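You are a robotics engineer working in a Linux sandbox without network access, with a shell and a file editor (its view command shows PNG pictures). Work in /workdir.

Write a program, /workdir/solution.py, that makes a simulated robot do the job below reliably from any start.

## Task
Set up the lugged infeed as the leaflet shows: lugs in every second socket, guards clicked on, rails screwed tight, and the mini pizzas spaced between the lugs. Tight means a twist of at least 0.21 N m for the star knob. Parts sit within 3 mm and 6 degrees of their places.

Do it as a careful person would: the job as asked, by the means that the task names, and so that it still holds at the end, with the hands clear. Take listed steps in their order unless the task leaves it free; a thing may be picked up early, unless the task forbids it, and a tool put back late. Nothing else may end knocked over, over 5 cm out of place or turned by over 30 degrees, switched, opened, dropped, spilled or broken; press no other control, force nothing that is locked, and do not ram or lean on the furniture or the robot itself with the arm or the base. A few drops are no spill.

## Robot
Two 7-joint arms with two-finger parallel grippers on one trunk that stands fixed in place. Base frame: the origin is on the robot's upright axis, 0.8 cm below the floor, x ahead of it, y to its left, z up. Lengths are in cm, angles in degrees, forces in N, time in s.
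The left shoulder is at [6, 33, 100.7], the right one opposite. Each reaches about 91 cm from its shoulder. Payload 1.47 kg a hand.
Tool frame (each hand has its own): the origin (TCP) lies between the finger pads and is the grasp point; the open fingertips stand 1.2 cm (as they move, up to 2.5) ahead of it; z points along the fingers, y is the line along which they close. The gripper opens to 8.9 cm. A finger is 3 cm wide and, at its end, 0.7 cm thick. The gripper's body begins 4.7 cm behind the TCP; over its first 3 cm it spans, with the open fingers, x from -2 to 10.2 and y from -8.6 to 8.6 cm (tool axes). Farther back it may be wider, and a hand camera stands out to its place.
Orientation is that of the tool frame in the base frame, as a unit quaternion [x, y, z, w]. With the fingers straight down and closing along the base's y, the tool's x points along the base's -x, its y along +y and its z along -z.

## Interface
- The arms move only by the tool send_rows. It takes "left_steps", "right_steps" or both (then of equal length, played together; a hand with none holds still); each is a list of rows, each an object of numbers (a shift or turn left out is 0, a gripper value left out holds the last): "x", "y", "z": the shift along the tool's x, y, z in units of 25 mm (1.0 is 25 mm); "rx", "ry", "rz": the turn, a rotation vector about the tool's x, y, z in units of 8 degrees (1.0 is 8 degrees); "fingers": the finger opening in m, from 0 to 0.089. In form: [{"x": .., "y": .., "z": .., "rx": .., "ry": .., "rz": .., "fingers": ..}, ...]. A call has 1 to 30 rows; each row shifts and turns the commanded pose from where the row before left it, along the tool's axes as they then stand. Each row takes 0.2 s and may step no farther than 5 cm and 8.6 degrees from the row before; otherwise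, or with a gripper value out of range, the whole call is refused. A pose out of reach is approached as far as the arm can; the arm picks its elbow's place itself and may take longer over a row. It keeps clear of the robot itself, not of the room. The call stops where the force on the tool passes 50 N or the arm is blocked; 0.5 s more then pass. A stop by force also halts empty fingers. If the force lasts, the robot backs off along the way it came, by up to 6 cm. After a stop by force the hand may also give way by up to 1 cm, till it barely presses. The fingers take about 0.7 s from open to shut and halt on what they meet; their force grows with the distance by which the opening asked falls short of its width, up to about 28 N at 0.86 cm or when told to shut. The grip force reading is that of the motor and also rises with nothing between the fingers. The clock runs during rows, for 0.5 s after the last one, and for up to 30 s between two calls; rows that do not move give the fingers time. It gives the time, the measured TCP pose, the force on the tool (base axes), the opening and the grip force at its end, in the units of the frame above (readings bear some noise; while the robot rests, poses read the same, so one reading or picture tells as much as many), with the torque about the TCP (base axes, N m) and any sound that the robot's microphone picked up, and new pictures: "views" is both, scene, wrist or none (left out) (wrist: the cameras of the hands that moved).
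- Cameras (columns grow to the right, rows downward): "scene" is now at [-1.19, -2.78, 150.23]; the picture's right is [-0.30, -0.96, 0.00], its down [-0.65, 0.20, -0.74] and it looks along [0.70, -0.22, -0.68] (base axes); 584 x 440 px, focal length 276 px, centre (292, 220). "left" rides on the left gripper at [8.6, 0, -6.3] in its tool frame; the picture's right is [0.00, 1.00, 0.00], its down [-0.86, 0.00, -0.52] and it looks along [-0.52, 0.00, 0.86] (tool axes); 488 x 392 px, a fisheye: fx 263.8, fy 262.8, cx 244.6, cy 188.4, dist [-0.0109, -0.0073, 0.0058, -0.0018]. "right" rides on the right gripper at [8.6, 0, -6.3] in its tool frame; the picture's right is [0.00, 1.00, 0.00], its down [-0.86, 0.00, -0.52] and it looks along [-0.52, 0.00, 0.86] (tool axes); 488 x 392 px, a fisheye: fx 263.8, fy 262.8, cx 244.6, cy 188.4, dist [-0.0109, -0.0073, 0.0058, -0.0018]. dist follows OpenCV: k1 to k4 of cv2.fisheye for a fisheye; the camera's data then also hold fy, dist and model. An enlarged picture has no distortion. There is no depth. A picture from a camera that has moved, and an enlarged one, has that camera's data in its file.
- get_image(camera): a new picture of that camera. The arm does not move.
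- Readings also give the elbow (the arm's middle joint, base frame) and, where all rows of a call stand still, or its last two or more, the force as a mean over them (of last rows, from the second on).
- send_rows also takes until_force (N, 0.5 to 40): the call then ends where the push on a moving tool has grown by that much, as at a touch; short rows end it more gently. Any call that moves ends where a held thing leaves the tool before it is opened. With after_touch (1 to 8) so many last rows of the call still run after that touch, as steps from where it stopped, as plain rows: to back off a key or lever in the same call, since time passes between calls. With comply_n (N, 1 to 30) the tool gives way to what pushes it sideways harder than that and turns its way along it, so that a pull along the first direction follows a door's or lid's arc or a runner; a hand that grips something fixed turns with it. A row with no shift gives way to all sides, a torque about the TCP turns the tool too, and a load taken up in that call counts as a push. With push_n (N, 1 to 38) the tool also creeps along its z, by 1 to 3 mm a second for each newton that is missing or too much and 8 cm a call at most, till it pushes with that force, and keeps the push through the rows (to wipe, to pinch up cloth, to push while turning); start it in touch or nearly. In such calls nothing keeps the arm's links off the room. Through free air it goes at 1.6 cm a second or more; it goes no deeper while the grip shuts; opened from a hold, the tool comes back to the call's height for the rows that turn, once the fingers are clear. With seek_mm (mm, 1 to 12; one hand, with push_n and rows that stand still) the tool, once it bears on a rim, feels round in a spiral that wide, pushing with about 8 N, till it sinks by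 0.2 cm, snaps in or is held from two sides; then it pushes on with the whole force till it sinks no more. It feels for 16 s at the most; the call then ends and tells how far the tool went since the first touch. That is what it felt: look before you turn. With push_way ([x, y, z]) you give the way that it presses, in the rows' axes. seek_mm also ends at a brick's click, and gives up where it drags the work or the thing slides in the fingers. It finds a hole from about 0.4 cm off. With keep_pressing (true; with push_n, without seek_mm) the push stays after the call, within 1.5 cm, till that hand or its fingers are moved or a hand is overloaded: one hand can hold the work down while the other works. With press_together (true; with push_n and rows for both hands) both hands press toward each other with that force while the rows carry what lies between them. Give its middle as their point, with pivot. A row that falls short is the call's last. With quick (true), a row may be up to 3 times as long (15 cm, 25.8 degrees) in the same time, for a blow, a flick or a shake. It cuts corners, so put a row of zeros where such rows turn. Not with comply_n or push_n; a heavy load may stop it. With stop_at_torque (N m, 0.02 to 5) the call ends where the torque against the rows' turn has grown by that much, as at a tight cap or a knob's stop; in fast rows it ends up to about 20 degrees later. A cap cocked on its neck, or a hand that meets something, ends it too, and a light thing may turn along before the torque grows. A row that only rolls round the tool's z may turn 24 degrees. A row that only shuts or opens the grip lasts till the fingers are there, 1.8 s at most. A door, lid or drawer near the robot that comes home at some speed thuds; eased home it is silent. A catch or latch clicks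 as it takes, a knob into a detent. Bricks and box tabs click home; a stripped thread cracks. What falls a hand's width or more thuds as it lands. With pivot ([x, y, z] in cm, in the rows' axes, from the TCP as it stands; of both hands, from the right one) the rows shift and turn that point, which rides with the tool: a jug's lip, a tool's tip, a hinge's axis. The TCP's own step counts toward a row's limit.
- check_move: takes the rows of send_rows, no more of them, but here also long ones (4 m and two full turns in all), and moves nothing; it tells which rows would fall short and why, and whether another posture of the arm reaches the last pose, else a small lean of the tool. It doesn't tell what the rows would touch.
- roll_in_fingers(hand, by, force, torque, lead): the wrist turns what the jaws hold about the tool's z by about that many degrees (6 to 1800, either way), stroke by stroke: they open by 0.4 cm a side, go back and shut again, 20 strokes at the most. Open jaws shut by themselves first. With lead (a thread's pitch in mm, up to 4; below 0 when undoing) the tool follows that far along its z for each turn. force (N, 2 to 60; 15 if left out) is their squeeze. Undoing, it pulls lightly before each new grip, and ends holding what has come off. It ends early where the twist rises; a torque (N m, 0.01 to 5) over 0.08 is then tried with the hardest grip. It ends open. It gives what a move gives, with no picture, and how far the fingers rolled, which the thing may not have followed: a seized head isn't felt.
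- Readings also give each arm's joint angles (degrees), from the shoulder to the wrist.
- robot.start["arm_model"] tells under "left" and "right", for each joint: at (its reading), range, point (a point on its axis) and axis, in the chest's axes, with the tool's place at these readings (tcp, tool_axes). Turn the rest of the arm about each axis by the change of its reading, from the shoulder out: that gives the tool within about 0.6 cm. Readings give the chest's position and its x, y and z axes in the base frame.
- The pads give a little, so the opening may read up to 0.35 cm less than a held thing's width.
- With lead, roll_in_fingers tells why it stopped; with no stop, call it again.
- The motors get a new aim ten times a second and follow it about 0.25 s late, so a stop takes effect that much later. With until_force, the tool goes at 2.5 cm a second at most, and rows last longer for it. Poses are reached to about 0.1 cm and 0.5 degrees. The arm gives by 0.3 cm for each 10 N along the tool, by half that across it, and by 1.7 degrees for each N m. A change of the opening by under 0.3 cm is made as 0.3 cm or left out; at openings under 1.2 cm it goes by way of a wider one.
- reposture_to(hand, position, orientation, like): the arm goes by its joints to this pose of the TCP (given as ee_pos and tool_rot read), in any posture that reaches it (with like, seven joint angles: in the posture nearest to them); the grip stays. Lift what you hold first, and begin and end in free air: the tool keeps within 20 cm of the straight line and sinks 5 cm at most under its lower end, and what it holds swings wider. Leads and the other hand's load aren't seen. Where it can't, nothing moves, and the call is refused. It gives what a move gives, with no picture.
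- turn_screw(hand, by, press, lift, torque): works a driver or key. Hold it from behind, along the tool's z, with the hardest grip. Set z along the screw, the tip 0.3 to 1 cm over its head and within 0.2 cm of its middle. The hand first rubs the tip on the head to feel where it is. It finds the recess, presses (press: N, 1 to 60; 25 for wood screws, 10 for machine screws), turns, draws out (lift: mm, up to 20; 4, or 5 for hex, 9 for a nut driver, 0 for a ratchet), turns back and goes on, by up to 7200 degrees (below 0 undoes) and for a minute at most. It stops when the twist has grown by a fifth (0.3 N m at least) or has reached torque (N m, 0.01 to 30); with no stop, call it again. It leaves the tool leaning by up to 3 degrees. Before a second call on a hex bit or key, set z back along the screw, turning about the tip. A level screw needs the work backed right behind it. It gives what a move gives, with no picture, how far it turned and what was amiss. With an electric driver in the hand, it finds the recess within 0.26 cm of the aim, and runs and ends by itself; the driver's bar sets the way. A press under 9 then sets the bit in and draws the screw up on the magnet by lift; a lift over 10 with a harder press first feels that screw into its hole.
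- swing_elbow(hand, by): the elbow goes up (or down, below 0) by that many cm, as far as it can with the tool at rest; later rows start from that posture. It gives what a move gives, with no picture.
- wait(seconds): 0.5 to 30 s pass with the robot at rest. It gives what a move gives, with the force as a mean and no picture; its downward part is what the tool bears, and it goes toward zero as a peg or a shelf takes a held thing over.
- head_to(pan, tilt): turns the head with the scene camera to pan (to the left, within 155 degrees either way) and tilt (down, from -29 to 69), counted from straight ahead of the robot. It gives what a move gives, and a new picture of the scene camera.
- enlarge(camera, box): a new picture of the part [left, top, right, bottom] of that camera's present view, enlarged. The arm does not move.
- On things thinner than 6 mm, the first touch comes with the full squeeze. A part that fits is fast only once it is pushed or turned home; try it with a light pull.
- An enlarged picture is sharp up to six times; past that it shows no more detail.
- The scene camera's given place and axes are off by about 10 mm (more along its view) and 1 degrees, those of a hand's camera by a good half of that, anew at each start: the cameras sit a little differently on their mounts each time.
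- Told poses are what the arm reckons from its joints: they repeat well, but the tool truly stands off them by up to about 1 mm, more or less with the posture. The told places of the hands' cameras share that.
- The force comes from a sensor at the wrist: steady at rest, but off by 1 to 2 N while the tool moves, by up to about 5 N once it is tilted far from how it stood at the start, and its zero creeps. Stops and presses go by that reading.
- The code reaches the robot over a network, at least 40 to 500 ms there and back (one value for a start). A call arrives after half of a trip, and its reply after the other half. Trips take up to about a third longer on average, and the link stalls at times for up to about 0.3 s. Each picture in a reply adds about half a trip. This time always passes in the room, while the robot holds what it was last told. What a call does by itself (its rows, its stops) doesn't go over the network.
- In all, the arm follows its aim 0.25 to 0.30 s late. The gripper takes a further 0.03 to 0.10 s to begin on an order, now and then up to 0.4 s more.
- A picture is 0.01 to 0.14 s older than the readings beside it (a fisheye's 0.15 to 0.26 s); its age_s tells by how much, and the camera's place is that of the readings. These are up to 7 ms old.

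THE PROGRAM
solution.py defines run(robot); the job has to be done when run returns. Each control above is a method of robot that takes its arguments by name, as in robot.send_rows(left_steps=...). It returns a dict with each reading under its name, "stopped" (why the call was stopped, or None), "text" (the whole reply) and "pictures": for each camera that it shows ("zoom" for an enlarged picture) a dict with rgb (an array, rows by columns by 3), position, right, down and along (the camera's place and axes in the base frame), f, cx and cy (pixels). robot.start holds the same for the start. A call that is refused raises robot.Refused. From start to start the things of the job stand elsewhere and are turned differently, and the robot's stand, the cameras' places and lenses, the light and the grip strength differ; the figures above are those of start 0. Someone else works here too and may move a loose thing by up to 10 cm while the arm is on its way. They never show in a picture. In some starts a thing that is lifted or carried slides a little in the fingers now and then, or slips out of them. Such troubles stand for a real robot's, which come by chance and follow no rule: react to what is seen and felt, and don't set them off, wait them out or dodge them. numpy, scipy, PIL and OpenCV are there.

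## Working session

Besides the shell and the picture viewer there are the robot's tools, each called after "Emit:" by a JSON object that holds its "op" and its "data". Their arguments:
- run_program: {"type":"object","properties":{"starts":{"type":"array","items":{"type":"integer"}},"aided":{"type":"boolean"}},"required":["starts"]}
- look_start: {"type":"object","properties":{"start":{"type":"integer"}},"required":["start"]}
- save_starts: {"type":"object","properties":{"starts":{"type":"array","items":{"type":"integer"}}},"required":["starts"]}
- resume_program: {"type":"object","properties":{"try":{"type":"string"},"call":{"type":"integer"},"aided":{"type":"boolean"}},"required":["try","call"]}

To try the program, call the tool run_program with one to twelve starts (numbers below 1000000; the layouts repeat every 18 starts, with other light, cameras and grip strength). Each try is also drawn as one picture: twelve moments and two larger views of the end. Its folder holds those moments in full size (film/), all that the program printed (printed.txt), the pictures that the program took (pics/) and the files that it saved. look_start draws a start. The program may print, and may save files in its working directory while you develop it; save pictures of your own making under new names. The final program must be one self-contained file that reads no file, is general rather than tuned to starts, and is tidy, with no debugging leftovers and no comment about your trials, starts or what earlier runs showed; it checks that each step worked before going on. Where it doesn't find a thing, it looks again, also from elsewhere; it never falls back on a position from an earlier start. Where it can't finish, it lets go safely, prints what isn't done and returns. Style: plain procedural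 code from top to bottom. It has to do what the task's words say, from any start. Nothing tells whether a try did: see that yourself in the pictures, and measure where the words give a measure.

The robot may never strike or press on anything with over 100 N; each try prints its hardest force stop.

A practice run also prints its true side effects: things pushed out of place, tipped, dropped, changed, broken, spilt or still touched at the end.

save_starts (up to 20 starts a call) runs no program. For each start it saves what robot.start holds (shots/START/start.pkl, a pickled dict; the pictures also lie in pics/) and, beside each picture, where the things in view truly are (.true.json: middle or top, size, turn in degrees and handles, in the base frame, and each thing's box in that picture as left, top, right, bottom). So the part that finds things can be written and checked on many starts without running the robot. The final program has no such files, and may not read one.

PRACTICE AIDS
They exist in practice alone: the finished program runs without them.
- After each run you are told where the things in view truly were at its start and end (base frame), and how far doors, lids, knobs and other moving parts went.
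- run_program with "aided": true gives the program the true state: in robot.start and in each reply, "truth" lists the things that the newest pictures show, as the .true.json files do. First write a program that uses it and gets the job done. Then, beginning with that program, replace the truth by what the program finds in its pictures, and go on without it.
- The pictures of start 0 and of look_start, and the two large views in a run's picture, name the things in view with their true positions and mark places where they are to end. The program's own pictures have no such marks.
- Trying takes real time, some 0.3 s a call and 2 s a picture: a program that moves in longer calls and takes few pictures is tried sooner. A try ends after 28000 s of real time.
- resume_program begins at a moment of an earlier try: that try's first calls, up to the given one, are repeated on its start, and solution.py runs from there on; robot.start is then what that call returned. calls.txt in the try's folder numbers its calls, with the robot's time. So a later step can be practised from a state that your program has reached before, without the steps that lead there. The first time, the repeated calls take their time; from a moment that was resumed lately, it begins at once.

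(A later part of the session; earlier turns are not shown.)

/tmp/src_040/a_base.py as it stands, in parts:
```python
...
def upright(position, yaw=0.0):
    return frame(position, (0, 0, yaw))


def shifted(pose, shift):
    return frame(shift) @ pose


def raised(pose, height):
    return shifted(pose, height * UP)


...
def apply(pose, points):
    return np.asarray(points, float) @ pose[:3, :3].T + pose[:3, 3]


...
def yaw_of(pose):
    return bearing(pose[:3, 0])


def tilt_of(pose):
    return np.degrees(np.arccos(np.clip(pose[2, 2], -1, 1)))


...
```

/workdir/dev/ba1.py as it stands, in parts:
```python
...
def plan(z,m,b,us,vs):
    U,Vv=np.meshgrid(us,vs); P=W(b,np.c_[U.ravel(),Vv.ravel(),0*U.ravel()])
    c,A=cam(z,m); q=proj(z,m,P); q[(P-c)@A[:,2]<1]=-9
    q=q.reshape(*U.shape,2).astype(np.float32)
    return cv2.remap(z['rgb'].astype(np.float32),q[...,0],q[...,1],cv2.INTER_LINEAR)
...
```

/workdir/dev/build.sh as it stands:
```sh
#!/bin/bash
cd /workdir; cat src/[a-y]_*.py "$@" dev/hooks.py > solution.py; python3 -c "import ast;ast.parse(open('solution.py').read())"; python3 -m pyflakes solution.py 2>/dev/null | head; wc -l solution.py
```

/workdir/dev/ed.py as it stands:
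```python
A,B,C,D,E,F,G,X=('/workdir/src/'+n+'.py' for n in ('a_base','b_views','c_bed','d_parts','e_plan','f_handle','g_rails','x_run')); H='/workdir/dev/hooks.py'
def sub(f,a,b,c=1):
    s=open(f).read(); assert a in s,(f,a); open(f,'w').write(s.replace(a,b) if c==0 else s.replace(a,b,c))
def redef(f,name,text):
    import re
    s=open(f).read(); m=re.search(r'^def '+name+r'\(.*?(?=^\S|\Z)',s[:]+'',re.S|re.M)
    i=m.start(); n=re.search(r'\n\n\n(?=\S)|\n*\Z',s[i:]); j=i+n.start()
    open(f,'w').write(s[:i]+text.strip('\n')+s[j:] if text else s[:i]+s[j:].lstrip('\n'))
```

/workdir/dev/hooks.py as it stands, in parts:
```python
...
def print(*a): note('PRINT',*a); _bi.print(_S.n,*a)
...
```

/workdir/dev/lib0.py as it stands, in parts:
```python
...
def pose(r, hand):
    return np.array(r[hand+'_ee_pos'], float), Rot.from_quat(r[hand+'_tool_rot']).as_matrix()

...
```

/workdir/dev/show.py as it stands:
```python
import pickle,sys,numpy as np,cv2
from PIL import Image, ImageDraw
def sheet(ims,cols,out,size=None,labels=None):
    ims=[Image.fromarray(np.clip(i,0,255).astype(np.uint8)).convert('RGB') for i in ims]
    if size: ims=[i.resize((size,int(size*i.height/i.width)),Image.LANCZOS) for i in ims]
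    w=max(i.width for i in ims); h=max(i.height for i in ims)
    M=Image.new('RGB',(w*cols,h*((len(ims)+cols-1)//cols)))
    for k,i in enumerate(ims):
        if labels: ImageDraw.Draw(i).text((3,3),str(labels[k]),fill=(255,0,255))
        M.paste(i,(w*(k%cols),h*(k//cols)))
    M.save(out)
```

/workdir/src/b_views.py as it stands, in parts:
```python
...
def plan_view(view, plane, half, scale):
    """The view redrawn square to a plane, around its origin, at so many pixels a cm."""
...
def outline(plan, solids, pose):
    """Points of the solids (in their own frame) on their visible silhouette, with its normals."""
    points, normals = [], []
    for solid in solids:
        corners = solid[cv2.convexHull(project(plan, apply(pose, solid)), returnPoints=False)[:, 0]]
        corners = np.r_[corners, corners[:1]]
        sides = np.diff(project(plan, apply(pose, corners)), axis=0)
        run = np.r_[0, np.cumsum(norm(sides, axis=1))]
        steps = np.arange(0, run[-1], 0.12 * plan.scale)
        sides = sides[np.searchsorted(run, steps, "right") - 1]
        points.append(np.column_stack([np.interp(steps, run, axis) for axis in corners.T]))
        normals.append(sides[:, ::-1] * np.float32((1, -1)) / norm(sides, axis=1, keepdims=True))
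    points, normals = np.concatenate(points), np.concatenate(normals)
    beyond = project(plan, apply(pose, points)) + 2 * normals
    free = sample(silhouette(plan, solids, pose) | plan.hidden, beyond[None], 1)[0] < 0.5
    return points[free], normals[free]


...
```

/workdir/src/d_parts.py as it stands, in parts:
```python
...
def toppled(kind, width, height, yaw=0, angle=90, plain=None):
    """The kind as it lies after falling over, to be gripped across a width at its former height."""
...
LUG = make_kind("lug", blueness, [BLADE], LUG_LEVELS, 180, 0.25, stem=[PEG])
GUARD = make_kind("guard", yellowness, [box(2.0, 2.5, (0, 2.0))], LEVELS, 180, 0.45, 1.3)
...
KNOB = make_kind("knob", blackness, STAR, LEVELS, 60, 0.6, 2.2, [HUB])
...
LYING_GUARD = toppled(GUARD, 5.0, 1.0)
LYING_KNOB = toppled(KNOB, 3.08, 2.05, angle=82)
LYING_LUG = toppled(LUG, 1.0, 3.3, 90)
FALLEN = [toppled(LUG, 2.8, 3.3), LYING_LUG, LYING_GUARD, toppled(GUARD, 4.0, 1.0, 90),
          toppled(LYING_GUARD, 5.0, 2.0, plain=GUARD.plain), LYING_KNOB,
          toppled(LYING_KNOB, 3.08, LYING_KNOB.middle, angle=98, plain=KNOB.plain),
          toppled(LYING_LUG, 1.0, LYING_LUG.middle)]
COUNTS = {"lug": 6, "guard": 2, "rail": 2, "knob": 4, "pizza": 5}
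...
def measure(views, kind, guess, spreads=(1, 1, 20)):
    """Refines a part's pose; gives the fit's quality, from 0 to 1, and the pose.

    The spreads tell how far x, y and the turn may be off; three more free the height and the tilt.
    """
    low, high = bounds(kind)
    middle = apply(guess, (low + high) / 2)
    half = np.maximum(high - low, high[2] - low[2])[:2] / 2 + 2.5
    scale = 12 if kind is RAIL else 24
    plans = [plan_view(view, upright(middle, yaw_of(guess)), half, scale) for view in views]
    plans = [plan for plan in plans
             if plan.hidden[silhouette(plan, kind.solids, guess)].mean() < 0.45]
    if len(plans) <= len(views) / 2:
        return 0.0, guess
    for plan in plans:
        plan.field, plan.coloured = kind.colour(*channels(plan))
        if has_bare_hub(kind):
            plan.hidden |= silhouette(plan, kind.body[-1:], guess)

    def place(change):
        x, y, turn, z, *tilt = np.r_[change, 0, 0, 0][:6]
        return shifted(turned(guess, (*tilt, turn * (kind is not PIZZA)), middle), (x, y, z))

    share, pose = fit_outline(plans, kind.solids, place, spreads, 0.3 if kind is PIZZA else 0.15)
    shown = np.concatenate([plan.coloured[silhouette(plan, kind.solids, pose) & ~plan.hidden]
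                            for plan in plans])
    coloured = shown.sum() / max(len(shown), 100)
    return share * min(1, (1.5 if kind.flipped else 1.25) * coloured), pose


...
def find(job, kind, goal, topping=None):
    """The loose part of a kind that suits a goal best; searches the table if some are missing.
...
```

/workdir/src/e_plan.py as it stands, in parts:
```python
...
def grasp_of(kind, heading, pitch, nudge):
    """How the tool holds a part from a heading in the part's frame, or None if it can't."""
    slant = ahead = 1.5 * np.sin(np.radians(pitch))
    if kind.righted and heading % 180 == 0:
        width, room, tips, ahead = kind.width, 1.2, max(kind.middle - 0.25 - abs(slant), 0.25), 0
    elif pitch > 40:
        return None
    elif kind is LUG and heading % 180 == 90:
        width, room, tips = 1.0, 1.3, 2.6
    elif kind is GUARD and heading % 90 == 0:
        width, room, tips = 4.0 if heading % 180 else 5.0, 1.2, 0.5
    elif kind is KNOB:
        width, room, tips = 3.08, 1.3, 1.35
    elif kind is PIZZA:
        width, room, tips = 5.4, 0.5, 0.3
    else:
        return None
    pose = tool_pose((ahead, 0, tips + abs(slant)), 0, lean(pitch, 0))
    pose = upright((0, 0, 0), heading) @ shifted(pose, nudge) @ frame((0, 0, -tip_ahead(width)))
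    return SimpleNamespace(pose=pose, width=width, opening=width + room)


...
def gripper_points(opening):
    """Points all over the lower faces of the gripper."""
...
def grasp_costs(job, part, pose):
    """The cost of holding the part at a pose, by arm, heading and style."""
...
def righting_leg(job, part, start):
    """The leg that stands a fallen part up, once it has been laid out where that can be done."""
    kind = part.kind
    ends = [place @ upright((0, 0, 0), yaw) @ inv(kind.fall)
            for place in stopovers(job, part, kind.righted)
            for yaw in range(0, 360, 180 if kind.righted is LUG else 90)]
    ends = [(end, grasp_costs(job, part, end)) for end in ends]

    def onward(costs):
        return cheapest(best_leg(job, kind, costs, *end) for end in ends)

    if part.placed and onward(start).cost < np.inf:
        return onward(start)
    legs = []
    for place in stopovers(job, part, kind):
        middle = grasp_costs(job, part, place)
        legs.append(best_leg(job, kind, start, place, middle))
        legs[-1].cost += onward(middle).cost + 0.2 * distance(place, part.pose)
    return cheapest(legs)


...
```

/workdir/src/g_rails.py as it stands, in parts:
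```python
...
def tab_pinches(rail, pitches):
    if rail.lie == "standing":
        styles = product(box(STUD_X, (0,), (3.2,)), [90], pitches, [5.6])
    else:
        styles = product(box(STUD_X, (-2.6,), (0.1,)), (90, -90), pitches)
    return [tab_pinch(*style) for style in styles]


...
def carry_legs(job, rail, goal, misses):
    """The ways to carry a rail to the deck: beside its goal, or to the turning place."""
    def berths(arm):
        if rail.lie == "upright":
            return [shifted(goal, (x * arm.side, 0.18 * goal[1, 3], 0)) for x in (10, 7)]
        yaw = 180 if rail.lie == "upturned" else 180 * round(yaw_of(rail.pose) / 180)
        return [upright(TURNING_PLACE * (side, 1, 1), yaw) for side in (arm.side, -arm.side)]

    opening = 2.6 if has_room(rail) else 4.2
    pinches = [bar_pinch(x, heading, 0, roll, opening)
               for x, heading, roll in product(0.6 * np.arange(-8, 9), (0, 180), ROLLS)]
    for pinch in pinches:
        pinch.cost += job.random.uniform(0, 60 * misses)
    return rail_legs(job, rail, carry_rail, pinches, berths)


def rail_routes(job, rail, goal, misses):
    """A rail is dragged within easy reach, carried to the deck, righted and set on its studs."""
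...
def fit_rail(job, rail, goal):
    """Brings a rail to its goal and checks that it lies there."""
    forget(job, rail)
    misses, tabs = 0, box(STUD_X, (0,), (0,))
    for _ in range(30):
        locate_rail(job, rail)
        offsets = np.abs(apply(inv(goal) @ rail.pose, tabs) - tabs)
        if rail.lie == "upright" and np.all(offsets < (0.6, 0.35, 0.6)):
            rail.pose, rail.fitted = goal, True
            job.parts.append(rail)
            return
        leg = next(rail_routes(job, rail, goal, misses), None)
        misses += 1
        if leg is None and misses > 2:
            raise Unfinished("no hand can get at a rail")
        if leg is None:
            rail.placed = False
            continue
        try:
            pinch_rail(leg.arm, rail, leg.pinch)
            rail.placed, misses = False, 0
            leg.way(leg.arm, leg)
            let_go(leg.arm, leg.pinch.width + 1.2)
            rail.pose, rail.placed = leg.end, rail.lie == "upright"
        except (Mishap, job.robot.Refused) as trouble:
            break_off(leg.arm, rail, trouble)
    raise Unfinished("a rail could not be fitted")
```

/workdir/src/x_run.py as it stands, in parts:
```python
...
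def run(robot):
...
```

View /workdir/dev/o.png

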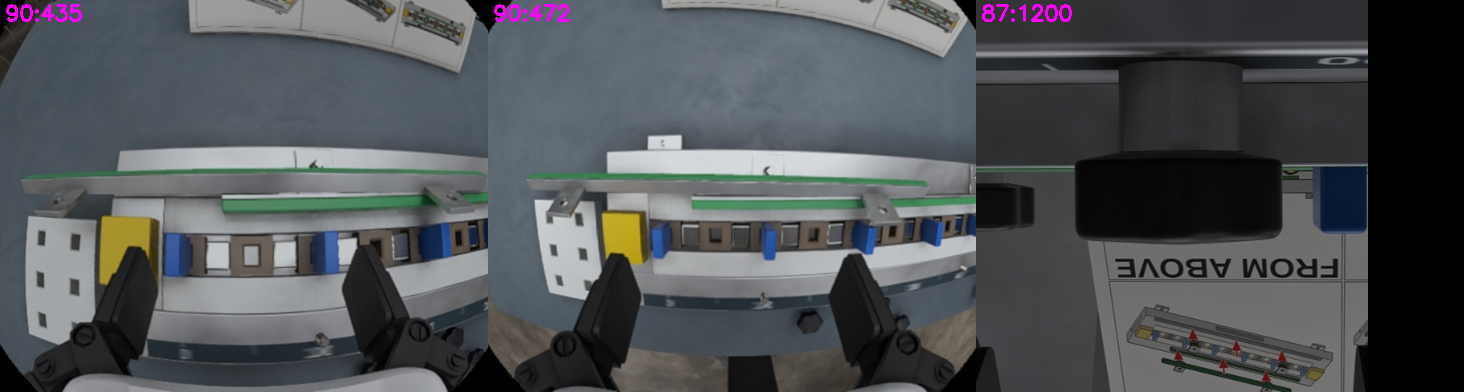

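```bash
cd /workdir && python3 - <<'EOF'
import glob,re
tot=0;n=0;runs=0
for f in sorted(glob.glob('runs/0[2-4]*/log.txt')):
    L=open(f).read().splitlines(); op=None
    c=sum('> carry_rail' in l for l in L); tot+=c; runs+=c>0
    for i,l in enumerate(L):
        m=re.search(r'> (\w+)',l)
        if m and ' > ' in l and '->' not in l: op=m.group(1)
        if 'STOP' in l and 'left the tool' in l and op and 'rail' in op:
            t=next((re.sub(' +',' ',x)[10:] for x in L[i:] if ' true ' in x),'')
            k=sum('> fit_rail' in x for x in L[:i])
            y=re.findall(r'\[\s*(\S+)\s+(\S+)\s+([-\d.]+)',t)
            if 'FORCED' not in l or (y and float(y[0][2])>-2): print(f[5:16],'F' if 'FORCED' in l else 'natural',op,k,t[t.find('['):])
print(tot,runs)
EOF
```

```text
025_start37 F carry_rail 1 [16.72 7.5 1.09] 9.4 180
025_start43 natural carry_rail 1 [19.36 20.41 -3.98] 0.7 180
028_start47 natural seat_rail 1 
029_start47 natural seat_rail 2 [-9.47 -5.89 1.06] 0.5 0
029_start51 natural carry_rail 2 [-36.01 22.19 -3.99] 0.1 180
031_start56 F carry_rail 1 [-13.36 6.97 1.09] 3.9 180
031_start57 F carry_rail 1 [14.4 2.41 2.51] 4.5 41
031_start57 F carry_rail 1 [-12.43 -5.96 1.01] -0.5 0
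031_start57 F carry_rail 1 [9.65 7.1 1.01] -0.5 180
031_start58 F carry_rail 1 [10.4 8.01 0.97] 172.0 0
031_start59 F carry_rail 1 [9. 1.56 2.91] 182.2 130
031_start60 F carry_rail 1 [-7.56 3.28 1. ] 113.7 0
033_start56 F carry_rail 1 [9.76 5.34 1.08] 179.9 0
033_start57 F carry_rail 1 [10.01 4.06 2.21] 180.5 3
033_start57 F carry_rail 1 [ 4.25 -1.93 1.01] 178.5 0
033_start57 F carry_rail 1 [7.83 5.52 1.01] 182.5 0
033_start58 F carry_rail 1 [9.89 3.02 2.75] 181.0 90
033_start58 F carry_rail 1 [-6.41 -5.17 0.95] 183.0 180
033_start58 F carry_rail 1 [-0.61 -4.67 1.25] 183.0 173
033_start59 natural carry_rail 2 [26.33 17.61 -2.19] -0.9 90
034_start71 natural seat_rail 1 [5.37 5.66 0.93] 181.2 0
034_start71 natural carry_rail 1 [-4.28 -0.67 0.93] 180.2 0
034_start71 natural seat_rail 2 [10.31 -6.19 0.93] 0.2 0
038_start72 natural carry_rail 2 [-33.97 14.44 -3.91] 0.1 180
038_start72 natural carry_rail 2 [0.27 1.82 3.09] 0.1 144
038_start73 natural carry_rail 2 [-28.29 17.79 -2.15] -0.3 90
038_start74 F carry_rail 1 [9.79 4.1 1.97] 180.9 5
038_start77 F carry_rail 1 [-10.72 7.58 0.98] 186.2 0
038_start79 F carry_rail 2 [-13.45 -4.96 1.08] 2.6 0
040_start78 F carry_rail 1 [13.87 5.29 2.78] -3.2 90
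040_start78 F carry_rail 1 [11.28 4.08 2.78] 0.8 90
040_start78 F carry_rail 1 [7.61 6.05 0.98] 1.8 180
040_start83 F carry_rail 1 [9.36 4.37 2.05] 181.4 5
040_start84 F carry_rail 2 [-16. 1.58 3.27] -1.8 19
040_start84 F carry_rail 2 [ 1.55 -2.27 2.77] 0.2 90
041_start73 natural carry_rail 1 [27.1 16.82 -3.96] 1.7 0
041_start82 F carry_rail 1 [-10.12 6.26 1.03] -6.9 180
041_start87 F carry_rail 2 [-14.87 -2.99 3.92] 0.2 0
041_start88 natural carry_rail 1 [-26.66 13.92 -3.92] 0.5 0
041_start90 F carry_rail 2 [-19.77 4.04 3.04] -0.8 51
041_start91 F carry_rail 1 [10.63 3. 2.81] 1.6 90
041_start91 F carry_rail 1 [-7.96 2. 1.01] -2.4 0
218 67
```

```bash
cd /workdir && cat > /tmp/e.py <<'EOF'
exec(open('dev/ed.py').read())
sub(G,"""        leg = next(rail_routes(""","""        if rail.lie == "standing":
            # Seen at a slant, a rail that leans on something is nearer than it seems.
            rail.pose = shifted(rail.pose, (0, -0.8 * (misses % 3), 0))
        leg = next(rail_routes(""")
sub(G,"misses > 2:","misses > 6:")
sub(G,"0.6 * np.arange(-8, 9)","0.6 * np.arange(-14, 15)")
sub(G,"pinch.cost += job.random.uniform(0, 60 * misses)","pinch.cost += job.random.uniform(0, 60 * misses) + 200 * (abs(pinch.middle[0]) > 5)")
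sub(D,"""    plans = [plan_view(view, upright(middle, yaw_of(guess)), half, scale) for view in views]
""","""    plans = [plan_view(view, upright(middle, yaw_of(guess)), half, scale) for view in views
             if view.pose[2, 3] - middle[2] > high[2] / 2 + 2]
""")
sub(B,"steps = np.arange(0, run[-1], 0.12 * plan.scale)","steps = np.arange(0, run[-1], max(0.12 * plan.scale, run[-1] / 2000))")
EOF
python3 /tmp/e.py; F="greenest\| q \|let_go\|survey\|look_down\|note_parts\|examine"; dev/L 041_start87 900 1170 150 | grep "PRINT\|> put\|STOP\|HEARD\|now knob[^?]*$\|true" | uniq -f2 | sed 's/ (.*leg/ leg/' | head -60;  awk '$1>=1270 && $1<=1284' runs/041_start73/log.txt | grep -v "  parts \|true\|note_parts" | sed 's/  */ /g' | cut -c1-200 | tail -8
```

```text
 907 1552 true [ -7.65 -14. -3.38] 29.2 180
 938 1649 now knob(3.21,-16.32,-4.70 y142.1 t0.0)
 938 1649 true [ -7.65 -14. -3.38] 29.2 180
 948 1677 now knob#6(-7.63,-13.98,-4.70 y119.8 t0.0)
 948 1677 true [ -7.65 -14. -3.38] 29.2 180
 955 1707 now knob#6(-7.64,-13.89,-4.70 y119.4 t0.0)
 955 1707 true [ -7.61 -13.89 -3.3 ] 29.2 180
 957 1711 > put . left knob#6(-7.64,-13.89,-4.70 y119.4 t0.0) leg[left c87 grasp(0.17,-0.00,2.86 y180.0 t176.0) end(-8
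 966 1724 now knob#6(-8.06,-13.99,-4.70 y178.9 t0.0)
 966 1724 true [ -8.01 -14.02 -3.3 ] 90.2 180
 973 1736 now knob#6(-8.24,-14.03,-4.70 y-178.7 t0.0)
 973 1736 true [ -8.04 -14.13 -3.38] 90.2 180
 976 1742 > put . right knob#6(-8.24,-14.03,-4.70 y-178.7 t0.0) leg[right c105 grasp(1.52,0.00,3.46 y0.0 t142.0) end(21.0
 977 1743 STOP stopped in row 6 (right hand): the held thing left the tool; the commanded pose is now the measured one
 978 1744 PRINT Trying again, since the part is not in the fingers.
 993 1775 now knob#6(-6.24,-18.06,-4.70 y123.4 t0.0)
 993 1775 true [ -6.15 -18.1 -3.38] -26.8 180
 999 1803 now knob#6(-6.23,-18.02,-4.70 y122.7 t0.0)
 999 1803 true [ -6.11 -18. -3.3 ] -26.8 180
1001 1807 > put . left knob#6(-6.23,-18.02,-4.70 y122.7 t0.0) leg[left c89 grasp(0.17,0.00,2.86 y0.0 t176.0) end(-8.00,-1
1010 1820 now knob#6(-7.91,-13.95,-4.70 y-179.7 t0.0)
1010 1820 true [ -8.01 -14.02 -3.3 ] 30.2 180
1017 1833 now knob#6(-8.40,-14.07,-4.70 y180.0 t0.0)
1017 1833 true [ -8.04 -14.13 -3.38] 30.2 180
1020 1838 PRINT Trying again, since the part is not in the fingers.
1035 1866 now knob#6(-7.73,-14.00,-4.70 y174.5 t0.0)
1035 1866 true [ -7.65 -14. -3.38] 24.2 180
1042 1898 now knob#6(-7.70,-13.93,-4.70 y172.7 t0.0)
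1042 1898 true [ -7.61 -13.89 -3.3 ] 24.2 180
1045 1903 > put . left knob#6(-7.70,-13.93,-4.70 y172.7 t0.0) leg[left c81 grasp(0.00,0.00,2.86 y180.0 t180.0) end(-8.0
1055 1915 now knob#6(-7.91,-13.95,-4.70 y179.5 t0.0)
1055 1915 true [ -7.91 -13.92 -3.3 ] 31.2 180
1062 1928 now knob#6(-8.38,-13.95,-4.70 y-178.5 t0.0)
1062 1928 true [ -7.95 -14.02 -3.38] 31.2 180
1065 1933 PRINT Trying again, since the part is not in the fingers.
1083 1976 now knob(3.19,-16.31,-4.70 y142.2 t0.0)
1083 1976 true [ -7.56 -13.89 -3.38] 25.2 180
1093 2003 now knob#6(-7.58,-13.87,-4.70 y-4.5 t0.0)
1093 2003 true [ -7.56 -13.89 -3.38] 25.2 180
1098 2028 now knob#6(-7.38,-13.92,-4.70 y-5.7 t0.0)
1098 2028 true [ -7.56 -13.89 -3.38] 25.2 180
1101 2033 > put . right knob#6(-7.38,-13.92,-4.70 y-5.7 t0.0) leg[right c88 grasp(0.17,0.00,2.86 y0.0 t176.0) end(-8.00,
1110 2049 now knob#6(-7.84,-13.94,-4.70 y-179.7 t0.0)
1110 2049 true [ -7.75 -14.01 -3.38] 210.2 180
1114 2055 now knob#6(-8.20,-14.02,-4.70 y-179.6 t0.0)
1114 2055 true [ -7.75 -14.01 -3.38] 210.2 180
1117 2060 PRINT Trying again, since the part is not in the fingers.
1136 2095 true [ -7.55 -13.99 -3.38] 207.2 180
1148 2128 now knob#6(-7.54,-14.01,-4.70 y-2.5 t0.0)
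1148 2128 true [ -7.55 -13.99 -3.38] 207.2 180
1153 2153 now knob#6(-7.56,-13.99,-4.70 y-1.7 t0.0)
1153 2153 true [ -7.55 -13.99 -3.38] 207.2 180
1156 2158 > put . right knob#6(-7.56,-13.99,-4.70 y-1.7 t0.0) leg[right c83 grasp(0.00,0.00,2.86 y180.0 t180.0) end(-8
1165 2174 now knob#6(-8.07,-13.93,-4.70 y178.8 t0.0)
1165 2174 true [ -8.05 -14.03 -3.38] 29.2 180
1274 2454 now knob#6(-8.07,-13.91,-4.70 y179.5 t0.0)
1274 2454 route . knob#6(-8.07,-13.91,-4.70 y179.5 t0.0) (-15.00,6.55,0.72 y0.0 t0.0) 1 -> leg[right c80 grasp(1.52,0.00,3.46 y0.0 t142.0) end(21.00,-13.36,-2.92 y-90.0 t98.0) False ] 
1274 2454 > pick . right knob#6(-8.07,-13.91,-4.70 y179.5 t0.0) grasp(1.52,0.00,3.46 y0.0 t142.0) 
1279 2467 go right (53.26,6.32,81.27 y86.1 t145.1) 4.28 -> None at(-12.10,-13.87,1.98 y176.7 t145.1) F[-0.83 2.29 3.9 ] T[-0.31 0.25 -0.2 ] w4.41 g0.0 J[ 54 65 -11 44 -15 96 -39]
1280 2467 inspect . right knob#6(-8.07,-13.91,-4.70 y179.5 t0.0) -> None 
1280 2467 q 0.95
1280 2467 now knob#6(-8.15,-13.86,-4.70 y179.8 t0.0)
1283 2471 PRINT Trying again, since the arm did not get there.
```

```bash
cd /workdir && cat > /tmp/e.py <<'EOF'
exec(open('dev/ed.py').read())
sub(D,"""FALLEN = [toppled(LUG, 2.8, 3.3), LYING_LUG, LYING_GUARD, toppled(GUARD, 4.0, 1.0, 90),
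          toppled(LYING_GUARD, 5.0, 2.0, plain=GUARD.plain), LYING_KNOB,
          toppled(LYING_KNOB, 3.08, LYING_KNOB.middle, angle=98, plain=KNOB.plain),
""","""UPTURNED_KNOB = toppled(LYING_KNOB, 3.08, LYING_KNOB.middle, angle=98, plain=KNOB.plain)
FALLEN = [toppled(LUG, 2.8, 3.3), LYING_LUG, LYING_GUARD, toppled(GUARD, 4.0, 1.0, 90),
          toppled(LYING_GUARD, 5.0, 2.0, plain=GUARD.plain), LYING_KNOB, UPTURNED_KNOB,
""")
sub(E,"""        width, room, tips, ahead = kind.width, 1.2, max(kind.middle - 0.25 - abs(slant), 0.25), 0
""","""        width, room, tips = kind.width, 1.2, max(kind.middle - 0.25 - abs(slant), 0.25)
        ahead = np.clip(slant, -0.45, 0.45) if kind is UPTURNED_KNOB else 0
""")
sub(E,"""    kind = part.kind
    ends = [place @ upright((0, 0, 0), yaw) @ inv(kind.fall)""","""    kind = part.kind
    gap = 0.3 if kind is UPTURNED_KNOB else 0
    ends = [place @ upright((0, 0, gap), yaw) @ inv(kind.fall)""")
EOF
python3 /tmp/e.py; cat dev/env.py | head -20; cat > /tmp/t.py <<'EOF'
exec(open('/workdir/dev/env.py').read())
for p in (30,38,-38,52,60):
    g=grasp_of(UPTURNED_KNOB,0,p,(0,0,0)); T=inv(UPTURNED_KNOB.fall)@g.pose
    print(p,round(tilt_of(T)),apply(T,gripper_points(g.opening))[:,2].min().round(2))
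EOF
python3 /tmp/t.py
```

```text
import sys,glob,pickle,time,json
sys.path.insert(0,'/workdir/dev')
for _f in sorted(glob.glob('/workdir/src/[a-y]_*.py')): exec(compile(open(_f).read(),_f,'exec'))
from show import sheet
np.set_printoptions(suppress=True,precision=2,linewidth=200)
def fake(d,mount=None):
    return SimpleNamespace(gain=np.ones(3),mount=np.eye(4) if mount is None else mount,camera=d['camera'],opening=d['opening'],name=d['hand'])
def views(run):
    f=open(f'/workdir/runs/{run}/views.pkl','rb'); V={}
    while True:
        try: d=pickle.load(f)
        except EOFError: return V
        V[d['n']]=d
def view_of(d):
    pic=dict(d['pic'],rgb=cv2.imdecode(d['pic']['rgb'],1))
    return hand_view(SimpleNamespace(gain=d['gain'],mount=d['mount'],camera=d['camera'],opening=d['opening']),pic)
def inspections(run,name):
    import re
    L=open(f'/workdir/runs/{run}/log.txt').read().splitlines()
    for i,l in enumerate(L):
30 52 -12.59
38 44 -14.14
-38 120 -0.08
52 30 -16.07
60 22 -16.68
```

```bash
cd /workdir && cat > /tmp/e.py <<'EOF'
exec(open('dev/ed.py').read())
sub(E,"""    gap = 0.3 if kind is UPTURNED_KNOB else 0
    ends = [place @ upright((0, 0, gap), yaw)""","""    gap = 0.2 if kind is UPTURNED_KNOB else 0
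    ends = [place @ upright((0, 0, 0), yaw)""")
sub(E,"ends = [(end, grasp_costs(job, part, end)) for end in ends]","ends = [(end, grasp_costs(job, part, raised(end, gap))) for end in ends]")
EOF
python3 /tmp/e.py; dev/build.sh; rm -rf /tmp/src_042; cp -r src /tmp/src_042; cat dev/summ.py
```

```text
2174 solution.py
import sys,re
# one line per leg: part, arm, pitch, taps, result
for d in sys.argv[1:]:
    print('==',d); out=''
    cal={}
    L=open(f'/workdir/runs/{d}/log.txt').read().splitlines()
    for i,l in enumerate(L):
        b=l[12:].strip(); n=l[:4].strip()
        if b.startswith('adjust'): cal[b.split()[1]]=b.split('->')[1]+L[i+1][12:].strip()
        elif b.startswith('> fit') or b.startswith('> lay') or b.startswith('> draw'):
            for k,v in cal.items(): print(k,v)
            cal={}
            if out: print(out)
            m=re.search(r'\((-?[\d.]+),(-?[\d.]+)',b); out=f'{n} {" ".join(b.split("(")[0].split()[1:])} {float(m[1]):.0f},{float(m[2]):.0f}:' if m else f'{n} {b}'
        elif b.startswith('route'):
            m=re.search(r'leg\[(\w)\w+ c(\S+) grasp\(.*?t([\d.]+)\)',b); out+=f' [{m[1]}{180-float(m[3]):.0f}]' if m else ' [none]'
        elif b.startswith(('> drag_r','> carry_r','> seat_r')): out+=' ['+b[2]+']'
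        elif b.startswith(('> free','> dislodge','> slide_p')): out+=' '+b.split()[1].upper()+(b[8:] if 'free' in b else '')
        elif b.startswith('INHAND'):
            v=[float(x) for x in re.findall(r'-?[\d.]+',b)]
            if max(map(abs,v[:3]))>.28 or v[3]>2: out+=' {'+b+'}'
        elif b.startswith('held_twist'): out+=b.split('->')[1].strip().replace('0.','.')
        elif b.startswith('twist'): out+='+' if '-> True' in b else ' T'+re.search(r'T\[(.*?)\]',b)[1].split()[-1]
        elif b.startswith('lower'): out+=' '+b.split('->')[1].split()[0]
        elif b.startswith('q '): out+=' q'+b[2:] if float(b[2:])<.8 else ''
        elif b.startswith(('PRINT','STOP','REFUSED')) and 'torque grew' not in b: out+=f' <{n} {b.replace("PRINT Trying again, since ","").split("hand): ")[-1][:45]}>'
        elif b.startswith('HEARD'): out+=' '+b[15:-2]
        elif b.startswith('look_down'): out+=' L'
        elif b.startswith('best_posture'): out+=' E'+b.split('->')[1].split(',')[0].strip(' (')
        elif b.startswith('examine') and '?' not in b: out+='='+b[10:].split('->')[0].strip()
        elif b.startswith('END') or 'Error' in l or 'Unfinished' in l: out+='\n'+l
    print(out)
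```

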